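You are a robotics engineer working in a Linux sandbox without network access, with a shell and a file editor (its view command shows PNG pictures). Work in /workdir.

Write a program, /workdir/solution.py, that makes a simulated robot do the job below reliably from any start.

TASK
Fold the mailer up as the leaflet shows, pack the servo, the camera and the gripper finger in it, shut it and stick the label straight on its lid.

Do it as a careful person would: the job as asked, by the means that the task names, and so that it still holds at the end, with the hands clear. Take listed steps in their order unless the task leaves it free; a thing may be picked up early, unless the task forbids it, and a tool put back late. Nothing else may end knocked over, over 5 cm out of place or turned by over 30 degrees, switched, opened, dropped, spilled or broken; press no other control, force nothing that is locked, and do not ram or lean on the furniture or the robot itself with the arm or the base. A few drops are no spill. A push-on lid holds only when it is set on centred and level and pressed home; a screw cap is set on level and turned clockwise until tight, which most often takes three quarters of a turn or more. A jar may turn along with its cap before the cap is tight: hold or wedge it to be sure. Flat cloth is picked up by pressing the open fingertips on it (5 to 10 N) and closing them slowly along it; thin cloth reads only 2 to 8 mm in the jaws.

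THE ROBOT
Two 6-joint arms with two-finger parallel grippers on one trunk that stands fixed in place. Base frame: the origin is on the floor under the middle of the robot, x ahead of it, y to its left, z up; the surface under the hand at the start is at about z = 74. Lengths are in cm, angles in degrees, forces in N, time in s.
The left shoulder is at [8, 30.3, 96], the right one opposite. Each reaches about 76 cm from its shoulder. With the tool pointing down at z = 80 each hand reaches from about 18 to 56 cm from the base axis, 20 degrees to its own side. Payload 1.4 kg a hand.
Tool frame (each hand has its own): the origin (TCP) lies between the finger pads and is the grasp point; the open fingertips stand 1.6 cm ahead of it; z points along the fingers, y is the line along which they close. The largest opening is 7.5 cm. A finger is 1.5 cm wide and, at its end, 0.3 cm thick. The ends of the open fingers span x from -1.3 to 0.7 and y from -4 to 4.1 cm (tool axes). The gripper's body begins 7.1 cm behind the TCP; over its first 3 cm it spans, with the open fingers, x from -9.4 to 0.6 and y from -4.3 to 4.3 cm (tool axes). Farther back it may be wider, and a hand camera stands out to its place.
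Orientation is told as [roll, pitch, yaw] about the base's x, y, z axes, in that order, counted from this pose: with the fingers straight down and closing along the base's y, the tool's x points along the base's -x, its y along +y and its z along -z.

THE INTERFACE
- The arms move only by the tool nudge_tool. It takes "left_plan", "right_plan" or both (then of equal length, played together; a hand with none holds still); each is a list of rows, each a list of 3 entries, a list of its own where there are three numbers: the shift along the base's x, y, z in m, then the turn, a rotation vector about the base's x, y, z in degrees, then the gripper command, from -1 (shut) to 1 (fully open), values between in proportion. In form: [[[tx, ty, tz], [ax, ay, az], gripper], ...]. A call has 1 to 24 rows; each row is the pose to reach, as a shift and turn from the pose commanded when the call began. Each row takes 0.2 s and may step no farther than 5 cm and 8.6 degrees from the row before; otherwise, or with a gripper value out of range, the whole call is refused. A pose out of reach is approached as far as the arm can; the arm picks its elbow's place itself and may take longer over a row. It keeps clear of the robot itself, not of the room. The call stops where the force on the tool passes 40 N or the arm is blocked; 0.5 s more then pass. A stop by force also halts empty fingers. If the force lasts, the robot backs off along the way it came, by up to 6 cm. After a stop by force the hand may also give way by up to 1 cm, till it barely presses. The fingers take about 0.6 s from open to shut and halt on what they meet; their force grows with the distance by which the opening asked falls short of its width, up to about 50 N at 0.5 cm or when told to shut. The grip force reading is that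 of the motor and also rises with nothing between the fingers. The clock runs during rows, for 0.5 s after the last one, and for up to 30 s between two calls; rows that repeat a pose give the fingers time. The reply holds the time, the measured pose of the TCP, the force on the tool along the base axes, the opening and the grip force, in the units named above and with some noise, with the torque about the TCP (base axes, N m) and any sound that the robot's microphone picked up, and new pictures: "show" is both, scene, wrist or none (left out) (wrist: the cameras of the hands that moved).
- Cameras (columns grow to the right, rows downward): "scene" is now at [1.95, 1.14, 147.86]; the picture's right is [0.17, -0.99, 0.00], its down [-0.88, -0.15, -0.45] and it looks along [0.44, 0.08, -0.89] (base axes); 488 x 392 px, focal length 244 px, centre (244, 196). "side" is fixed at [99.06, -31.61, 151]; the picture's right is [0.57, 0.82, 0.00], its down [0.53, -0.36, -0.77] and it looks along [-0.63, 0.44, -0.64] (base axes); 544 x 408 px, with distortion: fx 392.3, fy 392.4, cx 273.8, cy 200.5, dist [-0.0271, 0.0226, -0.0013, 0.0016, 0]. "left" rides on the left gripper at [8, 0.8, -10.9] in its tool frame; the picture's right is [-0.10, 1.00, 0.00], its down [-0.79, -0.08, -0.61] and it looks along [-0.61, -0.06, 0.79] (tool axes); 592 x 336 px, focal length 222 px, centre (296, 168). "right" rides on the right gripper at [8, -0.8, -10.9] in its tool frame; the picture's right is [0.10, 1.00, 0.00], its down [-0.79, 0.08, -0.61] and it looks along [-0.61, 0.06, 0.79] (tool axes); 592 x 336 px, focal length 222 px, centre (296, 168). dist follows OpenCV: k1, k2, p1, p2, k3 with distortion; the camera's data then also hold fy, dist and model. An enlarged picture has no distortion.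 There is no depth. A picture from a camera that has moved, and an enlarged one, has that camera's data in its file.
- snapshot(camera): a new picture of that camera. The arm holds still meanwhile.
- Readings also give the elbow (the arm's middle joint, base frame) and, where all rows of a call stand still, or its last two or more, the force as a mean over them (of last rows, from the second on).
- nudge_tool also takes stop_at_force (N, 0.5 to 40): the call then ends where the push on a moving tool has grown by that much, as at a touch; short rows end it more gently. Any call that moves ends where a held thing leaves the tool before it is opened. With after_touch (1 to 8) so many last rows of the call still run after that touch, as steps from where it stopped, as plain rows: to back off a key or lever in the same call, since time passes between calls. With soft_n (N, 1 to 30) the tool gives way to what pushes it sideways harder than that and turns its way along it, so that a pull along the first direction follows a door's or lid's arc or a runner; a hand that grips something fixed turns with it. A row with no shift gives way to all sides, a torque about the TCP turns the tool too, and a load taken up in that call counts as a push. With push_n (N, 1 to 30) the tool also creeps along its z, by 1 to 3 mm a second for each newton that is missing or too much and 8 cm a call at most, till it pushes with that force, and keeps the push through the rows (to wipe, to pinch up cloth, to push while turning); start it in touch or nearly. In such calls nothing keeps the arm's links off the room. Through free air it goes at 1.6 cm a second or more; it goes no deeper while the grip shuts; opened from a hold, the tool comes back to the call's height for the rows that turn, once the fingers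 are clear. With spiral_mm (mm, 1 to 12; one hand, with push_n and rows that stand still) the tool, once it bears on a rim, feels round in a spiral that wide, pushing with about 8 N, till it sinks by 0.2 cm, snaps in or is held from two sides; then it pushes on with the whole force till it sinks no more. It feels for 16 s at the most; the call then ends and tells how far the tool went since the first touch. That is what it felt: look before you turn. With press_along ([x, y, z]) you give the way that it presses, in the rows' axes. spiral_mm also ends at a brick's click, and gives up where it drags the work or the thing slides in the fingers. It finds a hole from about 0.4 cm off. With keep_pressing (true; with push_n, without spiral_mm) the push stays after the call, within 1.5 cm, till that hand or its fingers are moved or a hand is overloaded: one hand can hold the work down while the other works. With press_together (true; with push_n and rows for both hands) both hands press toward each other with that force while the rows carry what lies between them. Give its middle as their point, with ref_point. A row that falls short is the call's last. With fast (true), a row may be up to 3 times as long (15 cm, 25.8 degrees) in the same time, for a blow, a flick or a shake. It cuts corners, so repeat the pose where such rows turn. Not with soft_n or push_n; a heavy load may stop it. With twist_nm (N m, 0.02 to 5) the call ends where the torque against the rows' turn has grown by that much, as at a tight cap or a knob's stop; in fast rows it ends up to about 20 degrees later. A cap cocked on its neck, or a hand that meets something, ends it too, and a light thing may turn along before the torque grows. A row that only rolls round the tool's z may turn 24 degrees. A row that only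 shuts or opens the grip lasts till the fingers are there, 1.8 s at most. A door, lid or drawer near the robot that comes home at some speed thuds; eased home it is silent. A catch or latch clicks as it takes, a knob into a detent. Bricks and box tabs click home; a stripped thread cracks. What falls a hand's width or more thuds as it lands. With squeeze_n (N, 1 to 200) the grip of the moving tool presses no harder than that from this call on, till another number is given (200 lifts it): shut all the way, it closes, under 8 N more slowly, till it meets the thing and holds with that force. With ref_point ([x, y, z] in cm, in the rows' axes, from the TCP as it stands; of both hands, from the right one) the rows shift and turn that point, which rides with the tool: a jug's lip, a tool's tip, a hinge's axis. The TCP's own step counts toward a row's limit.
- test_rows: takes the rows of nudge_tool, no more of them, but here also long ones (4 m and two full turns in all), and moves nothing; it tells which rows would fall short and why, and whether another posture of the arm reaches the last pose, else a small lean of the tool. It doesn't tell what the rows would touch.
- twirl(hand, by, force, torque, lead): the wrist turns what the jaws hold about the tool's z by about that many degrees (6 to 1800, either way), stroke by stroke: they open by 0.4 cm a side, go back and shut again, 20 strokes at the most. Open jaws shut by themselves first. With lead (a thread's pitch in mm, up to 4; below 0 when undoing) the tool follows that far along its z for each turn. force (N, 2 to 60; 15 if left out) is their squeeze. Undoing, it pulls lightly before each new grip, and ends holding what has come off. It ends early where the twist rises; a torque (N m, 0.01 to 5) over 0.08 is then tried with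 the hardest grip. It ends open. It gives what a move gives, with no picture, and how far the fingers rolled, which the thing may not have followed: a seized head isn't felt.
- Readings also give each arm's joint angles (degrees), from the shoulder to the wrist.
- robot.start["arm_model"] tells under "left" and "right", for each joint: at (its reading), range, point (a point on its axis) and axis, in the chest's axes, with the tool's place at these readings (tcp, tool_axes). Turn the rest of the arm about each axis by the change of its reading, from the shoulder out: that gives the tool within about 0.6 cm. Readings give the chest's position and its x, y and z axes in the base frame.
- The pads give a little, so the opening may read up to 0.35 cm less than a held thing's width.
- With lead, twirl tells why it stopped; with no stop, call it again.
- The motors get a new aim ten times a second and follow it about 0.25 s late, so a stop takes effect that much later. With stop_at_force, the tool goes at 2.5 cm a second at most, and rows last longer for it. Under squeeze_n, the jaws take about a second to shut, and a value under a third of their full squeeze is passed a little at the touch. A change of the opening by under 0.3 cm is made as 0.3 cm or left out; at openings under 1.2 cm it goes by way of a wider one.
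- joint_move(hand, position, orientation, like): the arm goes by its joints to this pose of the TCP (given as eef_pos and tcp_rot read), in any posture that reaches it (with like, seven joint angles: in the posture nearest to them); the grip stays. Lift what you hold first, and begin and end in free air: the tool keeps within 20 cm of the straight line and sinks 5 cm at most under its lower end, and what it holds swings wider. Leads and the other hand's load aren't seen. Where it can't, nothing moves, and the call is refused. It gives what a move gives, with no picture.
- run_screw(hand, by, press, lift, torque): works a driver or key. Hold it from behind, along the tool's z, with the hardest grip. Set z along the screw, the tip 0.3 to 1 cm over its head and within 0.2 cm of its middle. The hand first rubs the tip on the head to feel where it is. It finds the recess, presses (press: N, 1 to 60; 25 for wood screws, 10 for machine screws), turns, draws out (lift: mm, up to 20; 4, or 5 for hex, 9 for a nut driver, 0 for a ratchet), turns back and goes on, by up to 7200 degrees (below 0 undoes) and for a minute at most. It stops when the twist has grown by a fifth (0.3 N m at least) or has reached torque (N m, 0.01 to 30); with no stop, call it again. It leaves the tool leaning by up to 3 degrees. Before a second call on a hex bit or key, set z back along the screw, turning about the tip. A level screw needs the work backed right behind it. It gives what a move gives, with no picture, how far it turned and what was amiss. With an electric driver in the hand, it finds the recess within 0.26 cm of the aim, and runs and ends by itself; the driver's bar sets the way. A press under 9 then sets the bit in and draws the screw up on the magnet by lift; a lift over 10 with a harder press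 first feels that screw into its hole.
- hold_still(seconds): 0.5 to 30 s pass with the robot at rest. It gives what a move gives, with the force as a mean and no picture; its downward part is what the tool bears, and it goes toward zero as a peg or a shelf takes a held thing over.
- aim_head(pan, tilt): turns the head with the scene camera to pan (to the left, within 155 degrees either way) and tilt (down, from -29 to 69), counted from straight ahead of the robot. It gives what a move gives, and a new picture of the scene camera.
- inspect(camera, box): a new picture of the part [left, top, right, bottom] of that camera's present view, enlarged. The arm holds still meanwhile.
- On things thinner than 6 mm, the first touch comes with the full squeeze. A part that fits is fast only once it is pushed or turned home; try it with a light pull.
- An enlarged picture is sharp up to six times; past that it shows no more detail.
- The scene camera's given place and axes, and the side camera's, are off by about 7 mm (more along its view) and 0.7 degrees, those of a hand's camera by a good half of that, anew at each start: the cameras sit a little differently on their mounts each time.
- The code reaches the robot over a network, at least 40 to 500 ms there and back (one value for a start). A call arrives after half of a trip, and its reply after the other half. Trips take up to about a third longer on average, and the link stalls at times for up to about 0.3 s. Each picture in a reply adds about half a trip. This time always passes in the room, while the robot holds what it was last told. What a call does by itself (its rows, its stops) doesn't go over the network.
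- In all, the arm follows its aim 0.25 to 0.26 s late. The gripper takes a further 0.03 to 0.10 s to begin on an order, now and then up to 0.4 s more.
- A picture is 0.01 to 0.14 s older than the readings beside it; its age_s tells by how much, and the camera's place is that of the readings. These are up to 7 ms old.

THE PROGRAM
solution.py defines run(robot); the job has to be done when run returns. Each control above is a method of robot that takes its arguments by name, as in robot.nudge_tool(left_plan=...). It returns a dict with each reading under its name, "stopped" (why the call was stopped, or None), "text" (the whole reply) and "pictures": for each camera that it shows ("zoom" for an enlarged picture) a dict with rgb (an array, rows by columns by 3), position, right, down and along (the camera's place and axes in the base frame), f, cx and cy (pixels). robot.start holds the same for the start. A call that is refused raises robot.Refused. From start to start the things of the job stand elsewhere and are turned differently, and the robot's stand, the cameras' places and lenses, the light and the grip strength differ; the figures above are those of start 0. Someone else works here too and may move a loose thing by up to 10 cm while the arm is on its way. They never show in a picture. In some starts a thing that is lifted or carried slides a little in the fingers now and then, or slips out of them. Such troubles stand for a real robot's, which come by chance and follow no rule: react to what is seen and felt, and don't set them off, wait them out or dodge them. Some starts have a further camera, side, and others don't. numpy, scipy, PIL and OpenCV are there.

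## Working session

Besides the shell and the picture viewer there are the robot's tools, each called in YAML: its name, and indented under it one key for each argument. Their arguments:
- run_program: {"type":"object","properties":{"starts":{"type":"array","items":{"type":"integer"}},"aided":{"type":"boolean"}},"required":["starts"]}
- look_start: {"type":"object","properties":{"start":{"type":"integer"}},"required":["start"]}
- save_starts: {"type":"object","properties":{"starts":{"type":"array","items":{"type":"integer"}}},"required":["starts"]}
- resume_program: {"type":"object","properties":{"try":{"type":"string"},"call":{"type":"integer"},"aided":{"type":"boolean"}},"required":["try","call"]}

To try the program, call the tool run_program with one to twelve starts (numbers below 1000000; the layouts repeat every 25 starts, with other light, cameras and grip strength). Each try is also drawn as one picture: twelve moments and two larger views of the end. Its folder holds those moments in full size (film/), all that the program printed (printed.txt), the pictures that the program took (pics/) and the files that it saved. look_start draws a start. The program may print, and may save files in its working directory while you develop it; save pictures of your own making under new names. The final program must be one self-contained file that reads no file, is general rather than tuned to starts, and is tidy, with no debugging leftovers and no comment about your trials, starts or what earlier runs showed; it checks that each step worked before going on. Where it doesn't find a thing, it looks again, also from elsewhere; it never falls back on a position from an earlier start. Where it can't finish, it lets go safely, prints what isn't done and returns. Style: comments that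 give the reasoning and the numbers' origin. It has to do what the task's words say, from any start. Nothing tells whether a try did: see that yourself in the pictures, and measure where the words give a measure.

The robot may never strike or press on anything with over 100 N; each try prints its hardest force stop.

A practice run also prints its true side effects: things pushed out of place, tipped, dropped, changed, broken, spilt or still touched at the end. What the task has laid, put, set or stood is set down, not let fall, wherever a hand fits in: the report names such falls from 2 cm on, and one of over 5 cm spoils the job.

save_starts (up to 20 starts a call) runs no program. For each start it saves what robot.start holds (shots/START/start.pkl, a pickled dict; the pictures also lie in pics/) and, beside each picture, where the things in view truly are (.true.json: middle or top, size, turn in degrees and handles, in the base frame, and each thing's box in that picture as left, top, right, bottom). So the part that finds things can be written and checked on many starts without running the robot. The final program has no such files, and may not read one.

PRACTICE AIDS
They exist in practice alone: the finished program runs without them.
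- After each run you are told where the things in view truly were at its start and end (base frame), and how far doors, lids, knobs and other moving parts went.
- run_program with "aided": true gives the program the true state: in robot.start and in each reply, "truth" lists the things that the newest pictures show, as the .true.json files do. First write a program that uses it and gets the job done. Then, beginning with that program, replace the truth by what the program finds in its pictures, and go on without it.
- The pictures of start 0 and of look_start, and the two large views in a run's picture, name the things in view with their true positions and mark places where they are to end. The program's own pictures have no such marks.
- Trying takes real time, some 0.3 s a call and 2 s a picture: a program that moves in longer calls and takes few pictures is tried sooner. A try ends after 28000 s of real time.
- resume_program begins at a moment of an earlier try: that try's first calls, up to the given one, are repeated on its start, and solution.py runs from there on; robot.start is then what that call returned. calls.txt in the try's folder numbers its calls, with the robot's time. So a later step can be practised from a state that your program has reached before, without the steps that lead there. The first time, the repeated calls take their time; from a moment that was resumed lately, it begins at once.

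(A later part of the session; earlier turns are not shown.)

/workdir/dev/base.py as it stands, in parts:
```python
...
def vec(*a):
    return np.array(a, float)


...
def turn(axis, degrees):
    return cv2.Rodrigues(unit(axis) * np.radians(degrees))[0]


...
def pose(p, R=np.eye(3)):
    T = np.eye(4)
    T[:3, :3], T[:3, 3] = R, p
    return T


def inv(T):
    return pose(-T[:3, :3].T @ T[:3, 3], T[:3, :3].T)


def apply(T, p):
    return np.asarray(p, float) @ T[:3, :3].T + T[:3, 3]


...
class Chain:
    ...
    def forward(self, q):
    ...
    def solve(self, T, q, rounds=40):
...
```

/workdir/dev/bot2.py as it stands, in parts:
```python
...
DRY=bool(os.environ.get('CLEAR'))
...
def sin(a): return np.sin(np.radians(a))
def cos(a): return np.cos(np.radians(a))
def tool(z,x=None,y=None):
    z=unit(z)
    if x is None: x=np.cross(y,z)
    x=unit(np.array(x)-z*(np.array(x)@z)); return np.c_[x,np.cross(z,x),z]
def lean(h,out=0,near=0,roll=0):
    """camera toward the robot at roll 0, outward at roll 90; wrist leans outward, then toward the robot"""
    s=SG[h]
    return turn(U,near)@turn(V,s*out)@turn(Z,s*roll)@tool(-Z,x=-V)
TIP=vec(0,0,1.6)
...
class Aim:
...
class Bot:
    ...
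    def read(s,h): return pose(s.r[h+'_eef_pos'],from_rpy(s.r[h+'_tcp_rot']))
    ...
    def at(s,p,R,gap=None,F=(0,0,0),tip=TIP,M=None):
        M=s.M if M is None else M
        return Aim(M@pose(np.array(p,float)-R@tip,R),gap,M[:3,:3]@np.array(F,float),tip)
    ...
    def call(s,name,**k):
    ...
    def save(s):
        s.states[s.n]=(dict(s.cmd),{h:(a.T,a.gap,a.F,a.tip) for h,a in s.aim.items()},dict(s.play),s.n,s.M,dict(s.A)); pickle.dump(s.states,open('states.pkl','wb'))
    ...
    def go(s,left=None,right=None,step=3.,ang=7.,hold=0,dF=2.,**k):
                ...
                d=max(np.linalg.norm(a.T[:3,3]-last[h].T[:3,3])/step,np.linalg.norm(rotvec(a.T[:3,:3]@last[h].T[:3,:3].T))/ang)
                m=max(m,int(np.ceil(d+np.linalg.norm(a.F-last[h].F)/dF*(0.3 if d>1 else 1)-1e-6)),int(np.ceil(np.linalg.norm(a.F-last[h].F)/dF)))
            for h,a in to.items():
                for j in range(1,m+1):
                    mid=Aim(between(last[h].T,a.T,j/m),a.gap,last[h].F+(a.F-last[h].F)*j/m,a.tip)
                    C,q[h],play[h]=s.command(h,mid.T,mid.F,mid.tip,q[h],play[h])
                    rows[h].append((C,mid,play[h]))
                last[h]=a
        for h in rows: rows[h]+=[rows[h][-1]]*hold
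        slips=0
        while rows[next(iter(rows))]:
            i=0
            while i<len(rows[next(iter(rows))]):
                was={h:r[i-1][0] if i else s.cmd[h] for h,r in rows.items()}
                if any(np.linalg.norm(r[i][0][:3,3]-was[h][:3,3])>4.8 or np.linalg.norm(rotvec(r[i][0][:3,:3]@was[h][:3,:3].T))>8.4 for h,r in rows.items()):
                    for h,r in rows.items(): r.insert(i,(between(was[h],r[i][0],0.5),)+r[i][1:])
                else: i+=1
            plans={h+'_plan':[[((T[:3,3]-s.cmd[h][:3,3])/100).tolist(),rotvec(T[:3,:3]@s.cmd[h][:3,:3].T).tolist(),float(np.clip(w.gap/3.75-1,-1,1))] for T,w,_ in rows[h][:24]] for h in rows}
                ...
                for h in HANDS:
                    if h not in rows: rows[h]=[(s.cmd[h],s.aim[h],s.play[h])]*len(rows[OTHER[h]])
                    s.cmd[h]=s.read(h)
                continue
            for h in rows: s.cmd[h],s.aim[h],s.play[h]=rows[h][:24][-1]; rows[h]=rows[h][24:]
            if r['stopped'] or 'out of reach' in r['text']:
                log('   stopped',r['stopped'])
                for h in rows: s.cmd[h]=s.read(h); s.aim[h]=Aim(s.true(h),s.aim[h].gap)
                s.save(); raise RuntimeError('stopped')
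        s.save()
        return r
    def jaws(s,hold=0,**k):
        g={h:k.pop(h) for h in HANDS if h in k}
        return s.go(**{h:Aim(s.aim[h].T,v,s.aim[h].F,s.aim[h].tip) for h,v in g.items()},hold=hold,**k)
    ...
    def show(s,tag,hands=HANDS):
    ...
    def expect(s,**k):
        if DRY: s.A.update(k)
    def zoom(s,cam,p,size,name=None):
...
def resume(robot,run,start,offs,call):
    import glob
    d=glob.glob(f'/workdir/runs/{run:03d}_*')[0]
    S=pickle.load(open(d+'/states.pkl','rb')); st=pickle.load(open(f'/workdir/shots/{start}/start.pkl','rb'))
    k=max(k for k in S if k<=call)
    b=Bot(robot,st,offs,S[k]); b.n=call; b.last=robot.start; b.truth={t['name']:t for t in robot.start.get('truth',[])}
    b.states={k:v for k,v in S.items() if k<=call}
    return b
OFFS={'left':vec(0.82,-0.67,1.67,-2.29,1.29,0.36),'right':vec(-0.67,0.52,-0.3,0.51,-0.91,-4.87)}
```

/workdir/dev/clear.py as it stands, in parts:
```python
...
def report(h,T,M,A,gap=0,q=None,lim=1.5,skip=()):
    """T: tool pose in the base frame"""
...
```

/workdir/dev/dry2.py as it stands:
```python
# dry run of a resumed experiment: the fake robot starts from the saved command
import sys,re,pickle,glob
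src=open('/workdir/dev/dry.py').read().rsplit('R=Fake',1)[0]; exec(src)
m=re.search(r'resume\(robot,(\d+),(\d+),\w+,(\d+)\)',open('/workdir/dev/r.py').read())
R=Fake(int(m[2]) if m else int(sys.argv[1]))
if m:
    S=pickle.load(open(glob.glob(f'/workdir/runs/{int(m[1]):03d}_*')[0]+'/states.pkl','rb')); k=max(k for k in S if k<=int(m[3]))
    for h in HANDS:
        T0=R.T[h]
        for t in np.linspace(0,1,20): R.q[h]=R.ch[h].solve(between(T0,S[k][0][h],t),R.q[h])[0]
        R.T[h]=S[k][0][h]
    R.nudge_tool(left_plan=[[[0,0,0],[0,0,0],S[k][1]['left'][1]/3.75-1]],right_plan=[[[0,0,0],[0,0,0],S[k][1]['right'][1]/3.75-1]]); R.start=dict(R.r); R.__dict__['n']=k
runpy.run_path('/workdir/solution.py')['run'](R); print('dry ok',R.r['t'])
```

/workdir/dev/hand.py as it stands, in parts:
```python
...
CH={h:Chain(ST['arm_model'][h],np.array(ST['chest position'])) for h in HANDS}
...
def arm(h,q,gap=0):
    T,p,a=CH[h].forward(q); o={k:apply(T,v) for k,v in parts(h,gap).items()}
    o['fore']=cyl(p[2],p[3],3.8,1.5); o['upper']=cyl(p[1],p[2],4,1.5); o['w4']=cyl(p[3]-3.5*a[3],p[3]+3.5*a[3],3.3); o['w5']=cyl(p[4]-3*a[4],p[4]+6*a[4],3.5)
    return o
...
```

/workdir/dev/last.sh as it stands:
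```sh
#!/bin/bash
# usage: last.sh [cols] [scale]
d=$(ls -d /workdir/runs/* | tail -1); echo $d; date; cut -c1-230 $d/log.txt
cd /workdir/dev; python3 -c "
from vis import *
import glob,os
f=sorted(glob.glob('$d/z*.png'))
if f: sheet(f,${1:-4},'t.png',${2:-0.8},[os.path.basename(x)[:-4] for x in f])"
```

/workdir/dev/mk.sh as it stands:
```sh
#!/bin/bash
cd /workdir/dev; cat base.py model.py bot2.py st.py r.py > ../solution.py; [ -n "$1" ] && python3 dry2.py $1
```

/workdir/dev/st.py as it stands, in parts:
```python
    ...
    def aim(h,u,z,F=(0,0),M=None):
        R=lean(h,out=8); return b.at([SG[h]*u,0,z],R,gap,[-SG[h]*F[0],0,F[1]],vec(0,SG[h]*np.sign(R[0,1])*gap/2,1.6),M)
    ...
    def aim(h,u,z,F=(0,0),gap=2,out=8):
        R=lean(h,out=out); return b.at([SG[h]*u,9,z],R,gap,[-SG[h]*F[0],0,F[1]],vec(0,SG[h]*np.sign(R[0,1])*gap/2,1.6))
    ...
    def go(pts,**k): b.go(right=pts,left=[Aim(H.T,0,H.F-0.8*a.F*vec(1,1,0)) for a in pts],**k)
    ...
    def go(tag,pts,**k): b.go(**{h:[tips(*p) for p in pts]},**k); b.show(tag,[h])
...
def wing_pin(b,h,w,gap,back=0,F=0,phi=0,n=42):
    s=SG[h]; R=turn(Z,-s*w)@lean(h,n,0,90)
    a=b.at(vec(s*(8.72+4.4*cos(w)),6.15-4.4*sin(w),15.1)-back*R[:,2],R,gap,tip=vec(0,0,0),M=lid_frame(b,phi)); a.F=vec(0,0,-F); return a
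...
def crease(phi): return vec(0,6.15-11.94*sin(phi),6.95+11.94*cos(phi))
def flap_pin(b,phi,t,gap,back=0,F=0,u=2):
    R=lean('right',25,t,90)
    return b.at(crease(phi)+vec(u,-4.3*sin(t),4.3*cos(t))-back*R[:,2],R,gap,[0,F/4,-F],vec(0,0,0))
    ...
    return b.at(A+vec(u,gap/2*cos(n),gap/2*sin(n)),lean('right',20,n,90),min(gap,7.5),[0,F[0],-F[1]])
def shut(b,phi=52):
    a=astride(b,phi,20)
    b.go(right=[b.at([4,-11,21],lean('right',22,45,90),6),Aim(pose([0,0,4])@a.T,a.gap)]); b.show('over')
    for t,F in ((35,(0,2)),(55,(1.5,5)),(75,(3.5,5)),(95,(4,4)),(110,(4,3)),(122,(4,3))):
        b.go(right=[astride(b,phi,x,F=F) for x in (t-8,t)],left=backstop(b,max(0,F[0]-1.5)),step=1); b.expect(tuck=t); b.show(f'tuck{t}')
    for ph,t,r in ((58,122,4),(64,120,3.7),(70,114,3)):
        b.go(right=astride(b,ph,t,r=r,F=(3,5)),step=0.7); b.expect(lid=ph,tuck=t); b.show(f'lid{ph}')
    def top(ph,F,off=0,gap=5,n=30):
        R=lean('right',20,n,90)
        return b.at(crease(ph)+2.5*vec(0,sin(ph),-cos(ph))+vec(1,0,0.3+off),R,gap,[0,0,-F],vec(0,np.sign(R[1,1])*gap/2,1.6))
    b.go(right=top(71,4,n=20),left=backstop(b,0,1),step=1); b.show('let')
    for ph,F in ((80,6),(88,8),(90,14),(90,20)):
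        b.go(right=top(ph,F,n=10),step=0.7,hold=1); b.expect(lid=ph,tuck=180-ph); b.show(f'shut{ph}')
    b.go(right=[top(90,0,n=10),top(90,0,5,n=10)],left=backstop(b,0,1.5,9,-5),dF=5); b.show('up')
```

```bash
cd /workdir/dev && cat > /tmp/reach.py <<'EOF'
import os,sys
sys.path.insert(0,'/workdir/dev'); os.chdir('/tmp')
exec(open('/workdir/dev/base.py').read()); exec(open('/workdir/dev/model.py').read()); exec(open('/workdir/dev/bot2.py').read())
import clear,hand
def crease(phi): return vec(0,6.15-11.94*sin(phi),6.95+11.94*cos(phi))
def P(phi,t,beta,side,r=2.6,s=1):
    th=phi+t; d=vec(0,-sin(th),cos(th)); R=tool(-s*U*cos(beta)+d*sin(beta),x=side*d)
    return pose(crease(phi)+r*d+s*U*7.9,R)
ch=hand.CH['right']; print(ch.range)
path=[(38,0),(42,10),(46,25),(48,40),(48,55),(48,70),(48,85),(48,100),(50,108),(60,108),(68,106)]
res=[]
for side in (1,-1):
 for beta in (-30,-15,0,10,20,30):
  for x0,y0,yaw in ((40,0,0),(44,0,0),(48,0,0),(44,8,0),(44,0,-20),(44,0,-35),(48,0,-20),(48,0,-35),(44,0,20),(44,8,-20)):
    M=pose([x0,y0,74],turn(Z,-90+yaw))
    best=None
    for q0 in ([20,30,110,0,60,0],[20,30,110,-60,30,-60],[20,30,110,-60,30,60],[20,30,110,40,30,0]):
        q=np.array(q0,float); Q=[]; ok=True
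        for phi,t in path[::-1]:
            q,e=ch.solve(M@P(phi,t,beta,side),q,100); Q.append(q)
            if e>0.1: ok=False; break
        if ok:
            Q=np.array(Q); m=min((Q-ch.range[:,0]).min(),(ch.range[:,1]-Q).min())
            if best is None or m>best[0]: best=(m,Q)
    if best:
        Q=best[1]; pts=hand.arm('right',Q[0]); low={k:round(v[:,2].min()-74,1) for k,v in pts.items() if v[:,2].min()<77}
        print(side,beta,x0,y0,yaw,'margin %.0f'%best[0],Q[-1].round(0),Q[5].round(0),Q[0].round(0),low)
EOF
python3 /tmp/reach.py
```

```text
[[-148.  173.]
 [ -88.  118.]
 [   2.  175.]
 [ -88.   88.]
 [   2.  178.]
 [-118.  118.]]
```

```bash
cd /workdir/dev && cat > /tmp/reach.py <<'EOF'
import os,sys
sys.path.insert(0,'/workdir/dev'); os.chdir('/tmp')
exec(open('/workdir/dev/base.py').read()); exec(open('/workdir/dev/model.py').read()); exec(open('/workdir/dev/bot2.py').read())
import clear,hand
def crease(phi): return vec(0,6.15-11.94*sin(phi),6.95+11.94*cos(phi))
def P(phi,t,beta,side,r=2.6,s=1):
    th=phi+t; d=vec(0,-sin(th),cos(th)); R=tool(-s*U*cos(beta)+d*sin(beta),x=side*d)
    return pose(crease(phi)+r*d+s*U*7.9,R)
ch=hand.CH['right']
rng=np.random.default_rng(0)
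for side in (1,-1):
 for x0,y0,yaw in ((44,0,0),(44,0,-30),(44,5,30)):
  M=pose([x0,y0,74],turn(Z,-90+yaw)); print('side',side,x0,y0,yaw)
  for beta in (-45,-30,-15,0,15,30):
    o=''
    for phi,t in ((38,0),(45,20),(48,42),(48,65),(48,90),(50,108),(68,106)):
        best=None
        for q0 in ([20,30,110,0,60,0],[20,30,110,-60,30,-60],[20,30,110,-60,30,60],[20,30,110,40,30,0]):
            q,e=ch.solve(M@P(phi,t,beta,side),q0,60)
            if e<0.1: best=q; break
        o+=' %16s'%('-' if best is None else ','.join('%d'%x for x in best[3:]))
    print('%4d'%beta,o)
EOF
python3 /tmp/reach.py
```

```text
side 1 44 0 0
 -45        -14,54,103        -64,59,97                -                -                -                -                -
 -30        -23,36,102        -66,39,97                -                -                -                -                -
 -15        -37,20,107        -69,22,99                -                -                -                -                -
   0                 -        -85,8,114         -85,8,89         -84,8,66         -84,8,41         -85,8,21                -
  15                 -                -                -         78,6,-55        38,11,-45        14,14,-46       -13,18,-48
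  30                 -                -                -                -        71,23,-63        42,27,-60        11,32,-58
side 1 44 0 -30
 -45                 -      -70,117,117                -                -                -                -                -
 -30                 -                -                -                -                -                -                -
 -15                 -                -                -                -                -                -                -
   0                 -                -                -                -                -                -                -
  15                 -                -                -        -80,33,58        -67,40,29         -65,48,9        -78,58,-3
  30                 -                -                -        -41,21,38        -24,34,11        -25,48,-2       -40,62,-10
side 1 44 5 30
 -45          27,37,70        -26,30,76        -84,27,90                -                -                -                -
 -30          46,23,55         -4,15,62        -76,12,90                -                -                -                -
 -15                 -          85,7,-2                -                -                -                -                -
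   0                 -                -                -                -                -                -                -
  15                 -                -                -                -                -                -                -
  30                 -                -                -                -                -                -       85,32,-109
side -1 44 0 0
 -45         -8,64,-66       -61,76,-75                -                -                -                -                -
 -30        -19,44,-67       -69,52,-77                -                -                -                -                -
 -15        -34,25,-64       -76,29,-76                -                -                -                -                -
   0         -79,9,-38                -                -                -                -                -                -
  15                 -                -                -         68,7,114                -                -                -
  30                 -                -                -                -        63,25,105        36,27,107         7,30,108
side -1 44 0 -30
 -45       -11,106,-36      -50,130,-56                -                -                -                -                -
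 -30        -34,92,-41      -72,111,-63                -                -                -                -                -
 -15        -60,75,-41                -                -                -                -                -                -
   0                 -                -                -                -                -                -                -
  15                 -                -                -                -                -                -                -
  30                 -                -                -                -                -                -                -
side -1 44 5 30
 -45         21,40,-99       -37,36,-96                -                -                -                -                -
 -30        37,24,-114      -19,18,-109                -                -                -                -                -
 -15                 -                -                -                -                -                -                -
   0                 -                -                -                -                -                -                -
  15                 -                -                -                -                -                -                -
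  30                 -                -                -                -                -                -         86,35,61
```

```bash
cd /workdir/dev && python3 - <<'EOF'
s=open('st.py').read()
i=s.index('def flap_pin(')
s=s[:i]+'''def flap_pin(b,phi,t,gap,back=0,F=(0,0),r=3.1):
    th=phi+t; d=vec(0,-sin(th),cos(th)); dip=np.interp(th,[38,65,100],[6,4,2])
    R=tool(vec(-cos(dip),0,-sin(dip)),x=d)
    return b.at(crease(phi)+r*d+vec(8.3,0,0)-back*R[:,2],R,gap,[0,F[0],-F[1]],vec(0,0,0))
def astride(b,phi,t,more=0,up=0,F=0,r=4.0,u=-2):
    half=90-t/2; n=phi-half; R=lean('left',20,n,90); R=turn(U,n)@lean('left',20,0,90)
    return b.at(crease(phi)+vec(u,0,0)+(r*cos(half)-up)*vec(0,sin(n),-cos(n)),R,min(7.5,2*r*sin(half)+0.3+more),[0,0,-F])
def flap(b,phi=38,low=54,top=100):
    h='right'
    b.go(right=wing_pin(b,h,91,0,0,0,phi),left=wing_pin(b,'left',93,0,0,5,phi))
    b.go(right=wing_pin(b,h,90,1.5,0,0,phi),hold=1)
    b.go(right=wing_pin(b,h,90,1.5,3.3,0,phi,34)); b.show('free')
    b.go(right=b.at([16,-7,15],lean(h,25,50,20),3))
    b.go(right=b.swing(h,flap_pin(b,phi,0,3,6),[10,10,140,-50,12,105])); b.show('beside')
    b.go(right=flap_pin(b,phi,0,3)); b.show('astride'); b.zoom('side',[0,3,12],40)
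    b.go(right=flap_pin(b,phi,0,0),hold=2); b.show('pinch')
    b.go(right=flap_pin(b,phi,0,0,0,(1,3)),left=wing_pin(b,'left',91,0,0,0,phi))
    b.go(left=wing_pin(b,'left',90,1.5,0,0,phi),hold=1)
    b.go(left=wing_pin(b,'left',90,1.5,3.3,0,phi,34)); b.show('free')
    b.go(left=[b.at([-16,-7,14],lean('left',25,45,25),3),b.at([-15,-3,20],lean('left',25,15,80),7)]); b.show('aside')
    for p,t in ((40,25),(42,50),(44,75),(46,top),(low,top)):
        b.go(right=flap_pin(b,p,t,0,0,(1,2.5)),step=1.5,hold=1); b.expect(lid=p,tuck=t); b.show(f'flap{t}')
    b.zoom('side',[0,3,8],40)
    b.go(left=[astride(b,low,top,2,6),astride(b,low,top,2)]); b.show('astride')
    b.go(left=astride(b,low,top,-0.2),hold=2); b.show('grip')
    b.go(right=flap_pin(b,low,top-3,1.0),left=astride(b,low,top,-0.4,F=1),hold=2); b.show('open')
    b.go(right=flap_pin(b,low,top-3,1.0,5)); b.show('free')
def shut(b,phi=54):
    for ph,t in ((phi,110),(phi,120),(60,120),(67,118)):
        b.go(left=astride(b,ph,t,F=np.interp(ph,[54,60],[1,3])),step=0.7,hold=2); b.expect(lid=ph,tuck=t); b.show(f'tuck{t} {ph}')
    b.zoom('side',[0,3,8],40)
    b.go(left=astride(b,67,118,2.5,F=1),hold=2); b.show('let')
    b.go(left=astride(b,67,118,2.5,5),hold=1); b.show('up')
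    def top(ph,F,off=0,u=-2): return b.at(crease(ph)+2*vec(0,sin(ph),-cos(ph))+vec(u,0,0.2+off),lean('left',20,10,90),0,[0,0,-F])
    b.go(left=[top(67,0,4),top(67,0,1)]); b.show('over')
    for ph,F in ((72,4),(80,6),(88,8),(90,14),(90,20)):
        b.go(left=top(ph,F),step=0.7,hold=1); b.expect(lid=ph,tuck=180-ph); b.show(f'shut{ph}')
    b.go(left=[top(90,0),top(90,0,6)],dF=5); b.show('up')
'''
open('st.py','w').write(s)
s=open('bot2.py').read()
s=s.replace("    def jaws(s,","""    def swing(s,h,a,hint=None):
        ch=s.ch[h]; q0=ch.solve(s.aim[h].T,s.q(h))[0]; q1,e=ch.solve(a.T,q0 if hint is None else hint,100)
        if e>0.1: raise RuntimeError(f'unreachable swing {q1} {e}')
        n=int(np.abs(q1-q0).max()/6)+1
        return [Aim(ch.forward(q0+(q1-q0)*i/n)[0],a.gap,tip=a.tip) for i in range(1,n)]+[a]
    def jaws(s,""")
s=s.replace("        s.save()\n        return r\n    def swing","        s.save()\n        return r\n    def swing")
s=s.replace("        for h in rows: rows[h]+=[rows[h][-1]]*hold\n","""        if DRY and os.environ['CLEAR']=='2':
            import clear
            for h in rows:
                qq=s.q(h)
                for _,w,_ in rows[h][:-1:2]:
                    qq,_,o=clear.report(h,w.T,s.M,s.A,w.gap,qq,lim=0.6)
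                    if o: print('     way',h[0],apply(inv(s.M)@w.T,TIP).round(1),o)
        for h in rows: rows[h]+=[rows[h][-1]]*hold
""")
open('bot2.py','w').write(s)
EOF
cat > r.py <<'EOF'
def run(robot):
    b=resume(robot,52,9,OFFS,176); b.mute='F B Lo Ro Lt Rt Li Ri Lfe Rfe Lbe Rbe'.split()
    b.expect(F=90,B=90,Lo=90,Ro=90,Lt=90,Rt=90,Li=90,Ri=90,lid=38)
    flap(b)
    shut(b)
    b.go(left=b.at([-19,-4,15],lean('left',20,20,70),2)); b.show('aside')
    b.zoom('scene',[0,3,6],40); b.call('hold_still',seconds=10); b.show('wait'); b.zoom('side',[0,3,6],40)
EOF
./mk.sh; CLEAR=2 python3 dry2.py 9 2>&1 | cut -c1-170 | head -150
```

```text
     way l [-8.5 -0.8 10.4] ['fa-Lw 0.1', 'fb-tuck 0.6', 'fb-Lw 0.1']
     way r [ 8.6 -0.8 10.4] ['fa-tuck 0.6', 'fa-Rw 0.1', 'fb-Rw 0.1']
free l ['fa-Lw 0.1', 'fb-tuck 0.6', 'fb-Lw 0.1'] [ 48.  33. 147. -74. 139.  13.]
free r [] [ 50.  18. 150. -51. 136.  20.]
beside l ['fa-Lw 0.1', 'fb-tuck 0.6', 'fb-Lw 0.1'] [ 48.  33. 147. -74. 139.  13.]
beside r [] [ -2.  44. 100.  53.   6.  36.]
astride l ['fa-Lw 0.1', 'fb-tuck 0.6', 'fb-Lw 0.1'] [ 48.  33. 147. -74. 139.  13.]
astride r [] [  7.  38. 122. -31.   9. 103.]
pinch l ['fa-Lw 0.1', 'fb-tuck 0.6', 'fb-Lw 0.1'] [ 48.  33. 147. -74. 139.  13.]
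pinch r ['fa-lid 0.7', 'fa-tuck 0.1', 'fb-lid 0.7', 'fb-tuck 0.1'] [  7.  38. 122. -31.   9. 103.]
     way l [-8.6 -0.8 10.4] ['fa-Lw 0.1', 'fb-tuck 0.6', 'fb-Lw 0.1']
     way r [ 6.7 -3.1 18.6] ['fa-tuck 0.1', 'fb-tuck 0.1']
free l [] [ 50.  18. 150. -51. 136.  20.]
free r ['fa-lid 0.8', 'fa-tuck 0.1', 'fb-lid 0.8', 'fb-tuck 0.1'] [  7.  38. 122. -31.   9. 103.]
aside l [] [ 20.   7. 105.  46.  71. -60.]
aside r ['fa-lid 0.8', 'fa-tuck 0.1', 'fb-lid 0.8', 'fb-tuck 0.1'] [  7.  38. 122. -31.   9. 103.]
     way r [ 6.7 -3.4 18.3] ['fa-tuck 0.3', 'fb-tuck 0.3']
     way r [ 6.7 -4.  17.6] ['fa-tuck 0.2']
flap25 l [] [ 20.   7. 105.  46.  71. -60.]
flap25 r ['fa-lid 0.6', 'fa-tuck 0.1', 'fb-lid 0.6', 'fb-tuck 0.1'] [  8.  40. 124. -46.   9.  87.]
     way r [ 6.7 -4.5 16.9] ['fa-lid 0.6', 'fa-tuck 0.2', 'fb-lid 0.6', 'fb-tuck 0.3']
     way r [ 6.7 -4.8 16.1] ['fa-tuck 0.1']
flap50 l [] [ 20.   7. 105.  46.  71. -60.]
flap50 r ['fa-lid 0.5', 'fa-tuck 0.1', 'fb-lid 0.5', 'fb-tuck 0.1'] [  8.  42. 126. -60.   8.  71.]
     way r [ 6.7 -4.9 15.2] ['fa-lid 0.5', 'fa-tuck 0.2', 'fb-lid 0.5', 'fb-tuck 0.2']
     way r [ 6.7 -4.9 14.4] ['fa-tuck 0.1', 'fb-tuck 0.5', 'fb-Rw 0.6']
flap75 l [] [ 20.   7. 105.  46.  71. -60.]
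flap75 r ['fa-lid 0.5', 'fa-tuck 0.1', 'fb-lid 0.5', 'fb-tuck 0.1', 'fb-Rw 0.6'] [  8.  42. 127. -65.   8.  47.]
     way r [ 6.7 -4.7 13.6] ['fa-lid 0.5', 'fa-tuck 0.2', 'fb-lid 0.5', 'fb-tuck 0.2', 'fb-Rw 0.5']
     way r [ 6.7 -4.3 13. ] ['fa-tuck 0.1', 'fb-tuck 0.4', 'fb-Rw 0.3']
flap100 l [] [ 20.   7. 105.  46.  71. -60.]
flap100 r ['fa-lid 0.4', 'fa-tuck 0.1', 'fa-Rw 0.8', 'fb-lid 0.4', 'fb-tuck 0.1', 'fb-Rw 0.3'] [  8.  41. 129. -67.   8.  20.]
     way r [ 6.7 -4.5 11.9] ['fa-tuck 0.1', 'fb-tuck 0.1', 'fb-Rw 0.3']
flap100 l [] [ 20.   7. 105.  46.  71. -60.]
flap100 r ['fa-lid 0.4', 'fa-tuck 0.1', 'fa-Rw 0.8', 'fb-lid 0.4', 'fb-tuck 0.1', 'fb-Rw 0.3'] [  8.  43. 132. -72.   9.  13.]
astride l [] [ 40.  27.  99.  30.  83. -51.]
astride r ['fa-lid 0.4', 'fa-tuck 0.1', 'fa-Rw 0.8', 'fb-lid 0.4', 'fb-tuck 0.1', 'fb-Rw 0.3'] [  8.  43. 132. -72.   9.  13.]
grip l [] [ 40.  27.  99.  30.  83. -51.]
grip r ['fa-lid 0.4', 'fa-tuck 0.1', 'fa-Rw 0.8', 'fb-lid 0.4', 'fb-tuck 0.1', 'fb-Rw 0.3'] [  8.  43. 132. -72.   9.  13.]
     way r [ 6.7 -4.9 11.2] ['fa-tuck 0.5', 'fb-lid 0.3', 'fb-tuck 0.5', 'fb-Rw 0.1']
open l [] [ 40.  27.  99.  30.  83. -51.]
open r ['fa-lid 0.7', 'fa-tuck 0.6', 'fb-lid 0.4', 'fb-tuck 0.5', 'fb-Rw 0.0'] [  8.  43. 132. -71.   9.  16.]
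free l [] [ 40.  27.  99.  30.  83. -51.]
free r [] [  0.  38. 118.  13.   2. -50.]
tuck110 54 l [] [ 41.  25. 104.  24.  87. -51.]
tuck110 54 r [] [  0.  38. 118.  13.   2. -50.]
tuck120 54 l [] [ 42.  23. 109.  17.  90. -52.]
tuck120 54 r [] [  0.  38. 118.  13.   2. -50.]
tuck120 60 l [] [ 45.  22. 117.   6.  95. -52.]
tuck120 60 r [] [  0.  38. 118.  13.   2. -50.]
tuck118 67 l [] [ 47.  22. 124.  -5. 100. -53.]
tuck118 67 r [] [  0.  38. 118.  13.   2. -50.]
let l [] [ 47.  22. 124.  -5. 100. -53.]
let r [] [  0.  38. 118.  13.   2. -50.]
up l [] [ 51.  13. 125.   4. 102. -50.]
up r [] [  0.  38. 118.  13.   2. -50.]
over l [] [ 39.  28.  94.  38.  81. -51.]
over r [] [  0.  38. 118.  13.   2. -50.]
shut72 l [] [ 39.  29.  97.  34.  81. -51.]
shut72 r [] [  0.  38. 118.  13.   2. -50.]
shut80 l [] [ 40.  30.  99.  31.  81. -50.]
shut80 r [] [  0.  38. 118.  13.   2. -50.]
shut88 l [] [ 40.  31. 101.  28.  81. -50.]
shut88 r [] [  0.  38. 118.  13.   2. -50.]
shut90 l [] [ 40.  31. 101.  27.  81. -50.]
shut90 r [] [  0.  38. 118.  13.   2. -50.]
shut90 l [] [ 40.  31. 101.  27.  81. -50.]
shut90 r [] [  0.  38. 118.  13.   2. -50.]
up l [] [ 40.  26.  94.  39.  81. -50.]
up r [] [  0.  38. 118.  13.   2. -50.]
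aside l [] [ 17.   3. 121.  31.  76. -54.]
aside r [] [  0.  38. 118.  13.   2. -50.]
wait l [] [ 17.   3. 121.  31.  76. -54.]
wait r [] [  0.  38. 118.  13.   2. -50.]
dry ok 50.599999999999994
```

```bash
cd /workdir/dev && python3 - <<'EOF'
s=open('st.py').read()
s=s.replace("F=(0,0),r=3.1):","F=(0,0),r=3.6):")
s=s.replace("R=tool(vec(-cos(dip),0,-sin(dip)),x=d)\n    return b.at(crease(phi)+r*d+vec(8.3,0,0)-back*R[:,2]","R=turn(Z,-1.5*back)@tool(vec(-cos(dip),0,-sin(dip)),x=d)\n    return b.at(crease(phi)+r*d+vec(8.3+back,0,0)")
s=s.replace("low=54,top=100","low=52,top=100").replace("def shut(b,phi=54)","def shut(b,phi=52)").replace("np.interp(ph,[54,60]","np.interp(ph,[52,60]")
open('st.py','w').write(s)
EOF
./mk.sh; CLEAR=1 python3 dry2.py 9 2>&1 | cut -c1-170 | grep " r " | head -22
```

```text
free r [] [ 50.  18. 150. -51. 136.  20.]
beside r [] [ -2.  33. 130. -31.   9. 100.]
astride r [] [  7.  37. 123. -31.   9. 103.]
pinch r ['fa-tuck 0.2', 'fb-tuck 0.2'] [  7.  37. 123. -31.   9. 103.]
free r ['fa-tuck 0.2', 'fb-tuck 0.2'] [  7.  37. 123. -31.   9. 103.]
aside r ['fa-tuck 0.2', 'fb-tuck 0.2'] [  7.  37. 123. -31.   9. 103.]
flap25 r ['fa-tuck 0.1', 'fb-tuck 0.1'] [  8.  39. 125. -47.   9.  88.]
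flap50 r ['fa-tuck 0.1', 'fb-tuck 0.1'] [  8.  42. 127. -62.   8.  71.]
flap75 r ['fa-tuck 0.1', 'fb-tuck 0.1', 'fb-Rw 0.7'] [  8.  42. 128. -67.   8.  47.]
flap100 r ['fa-tuck 0.1', 'fb-lid 0.8', 'fb-tuck 0.1', 'fb-Rw 0.2'] [  8.  42. 130. -68.   8.  21.]
flap100 r ['fa-tuck 0.1', 'fb-lid 0.8', 'fb-tuck 0.1', 'fb-Rw 0.2'] [  8.  43. 132. -72.   9.  15.]
astride r ['fa-tuck 0.1', 'fb-lid 0.8', 'fb-tuck 0.1', 'fb-Rw 0.2'] [  8.  43. 132. -72.   9.  15.]
grip r ['fa-tuck 0.1', 'fb-lid 0.8', 'fb-tuck 0.1', 'fb-Rw 0.2'] [  8.  43. 132. -72.   9.  15.]
open r ['fa-tuck 0.6', 'fb-lid 0.8', 'fb-tuck 0.4', 'fb-Rw 0.1'] [  8.  44. 131. -72.   9.  18.]
free r [] [  0.  41. 138. -74.   8.  16.]
tuck110 52 r [] [  0.  41. 138. -74.   8.  16.]
tuck120 52 r [] [  0.  41. 138. -74.   8.  16.]
tuck120 60 r [] [  0.  41. 138. -74.   8.  16.]
tuck118 67 r [] [  0.  41. 138. -74.   8.  16.]
let r [] [  0.  41. 138. -74.   8.  16.]
up r [] [  0.  41. 138. -74.   8.  16.]
over r [] [  0.  41. 138. -74.   8.  16.]
```

resume_program:
  try: "052_start9"
  call: 176
  aided: true

```text
start 9: the program ran to its end; ended at 374 s after 41 calls; force stops 0; side effects: spares box flap is still touched; picture: runs/055_start9/film.png
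truly, at the start (base frame, cm): mailer middle [41.5, -2.2, 74.1], turned -100.0 degrees; servo middle [28.5, 40.4, 74.9], turned 28.0 degrees; mailer inside top [41.9, -2.3, 74.3], turned -100.0 degrees; camera middle [27.8, 25.1, 74.9], turned 112.0 degrees; gripper finger middle [45.3, 44.8, 74.9], turned 16.0 degrees; label middle [33.0, -38.2, 81.5], turned -105.0 degrees; mailer left front ear middle [34.4, 11.6, 74.1], turned to -0.0 degrees (shut 90.0, open 0.0); label feeder middle [37.1, -39.3, 77.7], turned -105.0 degrees; mailer left inner wall middle [45.2, 18.1, 74.1], turned to 0.0 degrees (shut 90.0, open 0.0); mailer left wall top middle [44.5, 14.5, 74.1], turned to 0.0 degrees (shut 90.0, open 0.0); mailer left outer wall middle [43.9, 10.8, 74.1], turned to 0.0 degrees (shut 90.0, open 0.0); mailer front wall middle [32.1, -0.5, 74.1], turned to 0.0 degrees (shut 90.0, open 0.0); mailer left back ear middle [53.0, 8.2, 74.1], turned to 0.0 degrees (shut 90.0, open 0.0); mailer right inner wall middle [37.8, -22.5, 74.1], turned to 0.0 degrees (shut 90.0, open 0.0); mailer right wall top middle [38.5, -18.9, 74.1], turned to 0.0 degrees (shut 90.0, open 0.0); mailer back wall middle [50.9, -3.9, 74.1], turned to -0.0 degrees (shut 90.0, open 0.0)
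truly, at the end (base frame, cm): mailer middle [59.9, -6.9, 84.9], turned -97.0 degrees; servo middle [28.5, 40.4, 74.9], turned 28.0 degrees; mailer inside top [59.7, -6.8, 85.2], turned -97.0 degrees; camera middle [27.8, 25.1, 74.9], turned 112.0 degrees; gripper finger middle [45.3, 44.8, 74.9], turned 16.0 degrees; label middle [33.0, -38.2, 81.5], turned -105.0 degrees; mailer tuck flap middle [39.2, -5.2, 82.6], turned to 13.4 degrees (shut 90.0, open 0.0); mailer right lid wing middle [46.7, -15.0, 88.3], turned to 55.3 degrees (shut 90.0, open 0.0); mailer lid middle [47.0, -4.7, 87.0], turned to 16.9 degrees (shut 90.0, open 0.0); mailer right wall top middle [52.1, -15.5, 86.7], turned to 86.5 degrees (shut 90.0, open 0.0); mailer right inner wall middle [55.4, -15.3, 87.1], turned to 92.9 degrees (shut 90.0, open 0.0); mailer right outer wall middle [55.4, -16.0, 87.3], turned to 89.6 degrees (shut 90.0, open 0.0); mailer right back ear middle [55.2, -14.7, 90.4], turned to 89.6 degrees (shut 90.0, open 0.0); mailer right front ear middle [56.0, -16.8, 84.0], turned to 89.5 degrees (shut 90.0, open 0.0); mailer back wall middle [55.7, -4.8, 90.1], turned to 90.2 degrees (shut 90.0, open 0.0); mailer left lid wing middle [48.9, 4.3, 82.2], turned to 54.1 degrees (shut 90.0, open 0.0)
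truly, parts that move: mailer left front ear turns from 90 (shut) to 0 (open) degrees: -0 at the start, -0 to -0 on the way, -0 at the end; mailer left inner wall turns from 90 (shut) to 0 (open) degrees: 0 at the start, 0 to 89.2 on the way, 89.2 at the end; mailer left wall top turns from 90 (shut) to 0 (open) degrees: 0 at the start, 0 to 90.3 on the way, 90.2 at the end; mailer left outer wall turns from 90 (shut) to 0 (open) degrees: 0 at the start, 0 to 89.6 on the way, 89.6 at the end; mailer front wall turns from 90 (shut) to 0 (open) degrees: 0 at the start, 0 to 89.8 on the way, 89.8 at the end; mailer left back ear turns from 90 (shut) to 0 (open) degrees: 0 at the start, 0 to 89.6 on the way, 89.6 at the end; mailer right inner wall turns from 90 (shut) to 0 (open) degrees: 0 at the start, 0 to 92.9 on the way, 92.9 at the end; mailer right wall top turns from 90 (shut) to 0 (open) degrees: 0 at the start, 0 to 86.5 on the way, 86.5 at the end
```

```bash
cd /workdir/dev && ./last.sh 3 1
```

```text
/workdir/runs/055_start9
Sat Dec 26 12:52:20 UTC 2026
179 free  l[-8.5 -2.6 10.1] e[-0.  -0.3 -0.6] F[-1. -0.  6.] g0.21 r[ 8.8 -5.8 11.3] e[ 0.1 -0.3 -0.4] F[-1.  1. -1.] g1.51 lid=37.5 Lw=93.4 Rw=87.6 M=[44.0, -0.1, 74.1],-91.0,0
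182 beside  l[-8.5 -2.6 10.1] e[-0.  -0.3 -0.6] F[0. 0. 5.] g0.21 r[14.5 -3.6 18.8] e[ 0.2 -0.2 -0.4] F[-0. -0.  0.] g3.01 lid=37.6 Lw=93.2 Rw=87.7 M=[44.0, -0.1, 74.1],-91.0,0
183 astride  l[-8.5 -2.6 10.1] e[-0.  -0.3 -0.6] F[ 0. -0.  5.] g0.21 r[ 8.4 -3.6 19. ] e[ 0.1 -0.2 -0.2] F[0. 0. 0.] g3.01 lid=37.6 Lw=93.1 Rw=87.7 M=[44.1, -0.1, 74.1],-91.0,0
184 pic 1 None lid=37.6 Lw=93.1 Rw=87.7 M=[44.1, -0.1, 74.1],-91.0,0
185 pinch  l[-8.6 -2.6 10.1] e[-0.1 -0.3 -0.6] F[-0. -2.  5.] g0.21 r[ 8.4 -3.4 19. ] e[ 0.1  0.  -0.2] F[-0.  2.  1.] g0.26 lid=37.6 Lw=91.8 Rw=87.7 M=[44.2, -0.3, 74.3],-90.0,1
188 free  l[-8.8 -5.5 11.5] e[-0.1 -0.1 -0.2] F[ 1.  1. -2.] g1.51 r[ 8.4 -3.1 19. ] e[ 0.1  0.3 -0.2] F[1. 0. 3.] g0.23 lid=37.8 Lw=87.6 Rw=87.7 M=[44.3, -0.4, 74.4],-89.0,1
189 aside  l[-15.3  -3.1  19.8] e[-0.3 -0.1 -0.2] F[-0. -0.  0.] g7.01 r[ 8.4 -3.1 19. ] e[ 0.1  0.3 -0.2] F[-1.  1.  3.] g0.23 lid=38.1 Lw=87.7 Rw=87.7 M=[44.3, -0.4, 74.4],-88.0,1
190 flap25  l[-15.3  -3.1  19.8] e[-0.3 -0.1 -0.2] F[-0. -0. -0.] g7.01 r[ 8.5 -5.3 17.2] e[ 0.2 -0.5 -0.5] F[0. 0. 1.] g0.21 lid=44.7 tuck=10.7 Lw=88.1 Rw=88.1 M=[45.1, 0.1, 74.9],-85.0,6
191 flap50  l[-15.2  -3.1  19.8] e[-0.2 -0.1 -0.2] F[-1. -0.  0.] g7.01 r[ 8.5 -5.7 14.8] e[ 0.2 -0.3 -0.9] F[1. 0. 0.] g0.21 lid=20.5 tuck=1.6 Lw=79.9 Rw=79.9 M=[56.8, 1.0, 80.2],-85.0,67
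192 flap75  l[-15.2  -3.1  19.8] e[-0.2 -0.1 -0.2] F[-1. -1. -1.] g7.01 r[ 8.4 -5.7 12.5] e[ 0.1 -0.4 -1.3] F[-0.  0. -1.] g0.21 lid=20.5 tuck=4.4 Lw=79.8 Rw=79.9 M=[58.8, 1.1, 85.6],-86.0,90
193 flap100  l[-15.2  -3.1  19.8] e[-0.2 -0.1 -0.2] F[-1. -1. -1.] g7.01 r[ 8.5 -4.9 11. ] e[ 0.2 -0.4 -1.3] F[ 0. -0. -1.] g0.21 lid=20.5 tuck=4.4 Lw=79.8 Rw=79.8 M=[57.7, 1.4, 93.4],-88.0,117
194 flap100  l[-15.2  -3.1  19.8] e[-0.2 -0.1 -0.2] F[ 0. -1. -1.] g7.01 r[ 8.5 -5.2 10.1] e[ 0.2 -0.2 -1. ] F[0. 1. 0.] g0.21 lid=20.5 tuck=4.4 Lw=79.8 Rw=79.8 M=[56.4, 1.5, 94.4],-89.0,123
195 pic 2 None lid=20.5 tuck=4.4 Lw=79.8 Rw=79.8 M=[56.4, 1.5, 94.4],-89.0,123
196 astride  l[-1.6 -1.8 12.1] e[0.4 0.8 0.7] F[-1. -1.  2.] g7.41 r[ 8.6 -5.3  9. ] e[ 0.3 -0.4 -2.1] F[ 1.  1. -1.] g0.21 lid=20.3 tuck=26 Lw=79.6 Rw=79.7 M=[58.8, -0.2, 85.5],-91.0,98
197 grip  l[-1.7 -1.7 12. ] e[0.3 0.9 0.7] F[-0. -2.  3.] g5.22 r[ 8.6 -5.4  9. ] e[ 0.3 -0.4 -2.1] F[ 0. -0. -2.] g0.21 lid=19.8 tuck=24.1 Lw=79.3 Rw=79.4 M=[58.8, 0.0, 86.1],-91.0,101
198 open  l[-2.3 -2.8 10.4] e[-0.3 -0.2 -0.9] F[ 0. -0.  0.] g5.21 r[ 8.6 -5.8  9.8] e[ 0.3 -0.7 -1.5] F[ 0.  0. -1.] g0.96 lid=18 tuck=13.3 Lw=54.1 Rw=76 M=[58.8, -0.2, 83.6],-90.0,97
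199 free  l[-2.3 -2.8 10.4] e[-0.3 -0.2 -0.9] F[-0. -0.  0.] g5.21 r[13.3 -5.5 10.7] e[ 0.  -0.4 -0.5] F[ 0.  0. -2.] g0.98 lid=17.9 tuck=13.4 Lw=54.1 Rw=75.4 M=[59.8, -6.9, 84.8],-97.0,98
200 tuck110 52  l[-2.4 -2.6 10.3] e[-0.4 -0.3 -0.9] F[0. 1. 0.] g4.91 r[13.3 -5.6 10.7] e[ 0.  -0.4 -0.5] F[-0.  1. -1.] g0.98 lid=17.8 tuck=13.4 Lw=54.1 Rw=74.8 M=[59.8, -6.9, 84.8],-97.0,98
201 tuck120 52  l[-2.4 -2.4 10.2] e[-0.4 -0.5 -0.9] F[ 0.  0. -0.] g4.31 r[13.3 -5.6 10.7] e[ 0.  -0.4 -0.5] F[-0.  0. -1.] g0.98 lid=17.7 tuck=13.4 Lw=54.1 Rw=74.1 M=[59.8, -6.9, 84.8],-97.0,98
202 tuck120 60  l[-3.  -3.7  8. ] e[-1.  -1.2 -1.9] F[ 0.  1. -1.] g4.31 r[13.3 -5.6 10.7] e[ 0.  -0.4 -0.5] F[-1.  1. -2.] g0.98 lid=17.6 tuck=13.4 Lw=54.1 Rw=73.1 M=[59.8, -6.9, 84.8],-97.0,98
203 tuck118 67  l[-3.1 -4.1  7. ] e[-1.1 -1.3 -1.9] F[-0. -1.  0.] g4.31 r[13.3 -5.6 10.7] e[ 0.  -0.5 -0.5] F[ 0.  0. -1.] g0.99 lid=17.5 tuck=13.4 Lw=54.1 Rw=72.3 M=[59.8, -6.9, 84.8],-97.0,98
204 pic 3 None lid=17.5 tuck=13.4 Lw=54.1 Rw=72.2 M=[59.8, -6.9, 84.8],-97.0,98
205 let  l[-2.8 -3.8  7.3] e[-0.8 -1.  -1.6] F[ 1. -1.  0.] g6.91 r[13.3 -5.6 10.7] e[ 0.  -0.5 -0.5] F[-0.  0. -2.] g0.99 lid=17.4 tuck=13.4 Lw=54.1 Rw=71.4 M=[59.8, -6.9, 84.8],-97.0,98
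206 up  l[-2.1 -5.9 12.3] e[-0.1 -0.2 -0.6] F[ 0.  0. -1.] g6.91 r[13.3 -5.6 10.8] e[ 0.  -0.5 -0.5] F[ 1.  0. -2.] g0.99 lid=17.3 tuck=13.4 Lw=54.1 Rw=70.6 M=[59.8, -6.9, 84.8],-97.0,98
207 over  l[-1.8 -3.1 11.8] e[ 0.2 -0.1 -0.3] F[-0. -0.  0.] g0.00 r[13.4 -5.6 10.8] e[ 0.1 -0.5 -0.5] F[-0.  1. -2.] g0.99 lid=17.2 tuck=13.4 Lw=54.1 Rw=69.7 M=[59.9, -6.9, 84.8],-97.0,99
208 shut72  l[-2.8 -4.7  8.6] e[-0.8 -1.4 -1.6] F[-1.  0.  1.] g0.00 r[13.3 -5.6 10.8] e[ 0.  -0.5 -0.5] F[-0.  0. -1.] g0.99 lid=17.1 tuck=13.4 Lw=54.1 Rw=68.7 M=[59.9, -6.9, 84.8],-97.0,99
209 shut80  l[-3.4 -5.6  6.4] e[-1.4 -2.  -2.5] F[1. 0. 1.] g0.00 r[13.3 -5.6 10.8] e[ 0.  -0.5 -0.5] F[-0.  1. -1.] g0.99 lid=17 tuck=13.4 Lw=54.1 Rw=67.9 M=[59.9, -6.9, 84.8],-97.0,99
210 shut88  l[-4.  -6.3  4.5] e[-2.  -2.6 -3. ] F[-0.  0.  1.] g0.00 r[13.4 -5.6 10.8] e[ 0.1 -0.5 -0.5] F[ 0.  2. -2.] g0.99 lid=17 tuck=13.4 Lw=54.1 Rw=67 M=[59.9, -6.9, 84.8],-97.0,99
211 shut90  l[-5.4 -8.2  2.3] e[-3.4 -4.4 -4.9] F[0. 0. 0.] g0.00 r[13.4 -5.6 10.8] e[ 0.1 -0.5 -0.4] F[ 0.  1. -1.] g0.99 lid=16.9 tuck=13.4 Lw=54.1 Rw=65.5 M=[59.9, -6.9, 84.9],-97.0,99
212 shut90  l[ -7.1 -10.3   0.6] e[-5.1 -6.5 -6.6] F[-0. -0.  0.] g0.00 r[13.4 -5.6 10.8] e[ 0.1 -0.5 -0.4] F[ 0.  1. -1.] g0.99 lid=16.9 tuck=13.4 Lw=54.1 Rw=63.8 M=[59.9, -6.9, 84.9],-97.0,99
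213 up  l[-2.1 -4.1 12.6] e[-0.1 -0.3 -0.5] F[-0. -2. -1.] g0.00 r[13.4 -5.6 10.8] e[ 0.1 -0.5 -0.4] F[-1.  0. -2.] g0.99 lid=16.9 tuck=13.4 Lw=54.1 Rw=61.9 M=[59.9, -6.9, 84.9],-97.0,99
214 aside  l[-19.1  -4.1  14.9] e[-0.1 -0.1 -0.1] F[1. 2. 0.] g2.00 r[13.4 -5.6 10.8] e[ 0.1 -0.5 -0.4] F[-0. -1. -2.] g0.99 lid=16.9 tuck=13.4 Lw=54.1 Rw=60.3 M=[59.9, -6.9, 84.9],-97.0,99
215 pic 4 None lid=16.9 tuck=13.4 Lw=54.1 Rw=60.1 M=[59.9, -6.9, 84.9],-97.0,99
216 wait  l[-19.2  -4.1  14.9] e[-0.2 -0.1 -0.1] F[-0.  1.  0.] g2.00 r[13.4 -5.6 10.8] e[ 0.1 -0.5 -0.4] F[ 0.  2. -0.] g0.99 lid=16.9 tuck=13.4 Lw=54.1 Rw=55.4 M=[59.9, -6.9, 84.9],-97.0,99
217 pic 5 None lid=16.9 tuck=13.4 Lw=54.1 Rw=55.3 M=[59.9, -6.9, 84.9],-97.0,99
```

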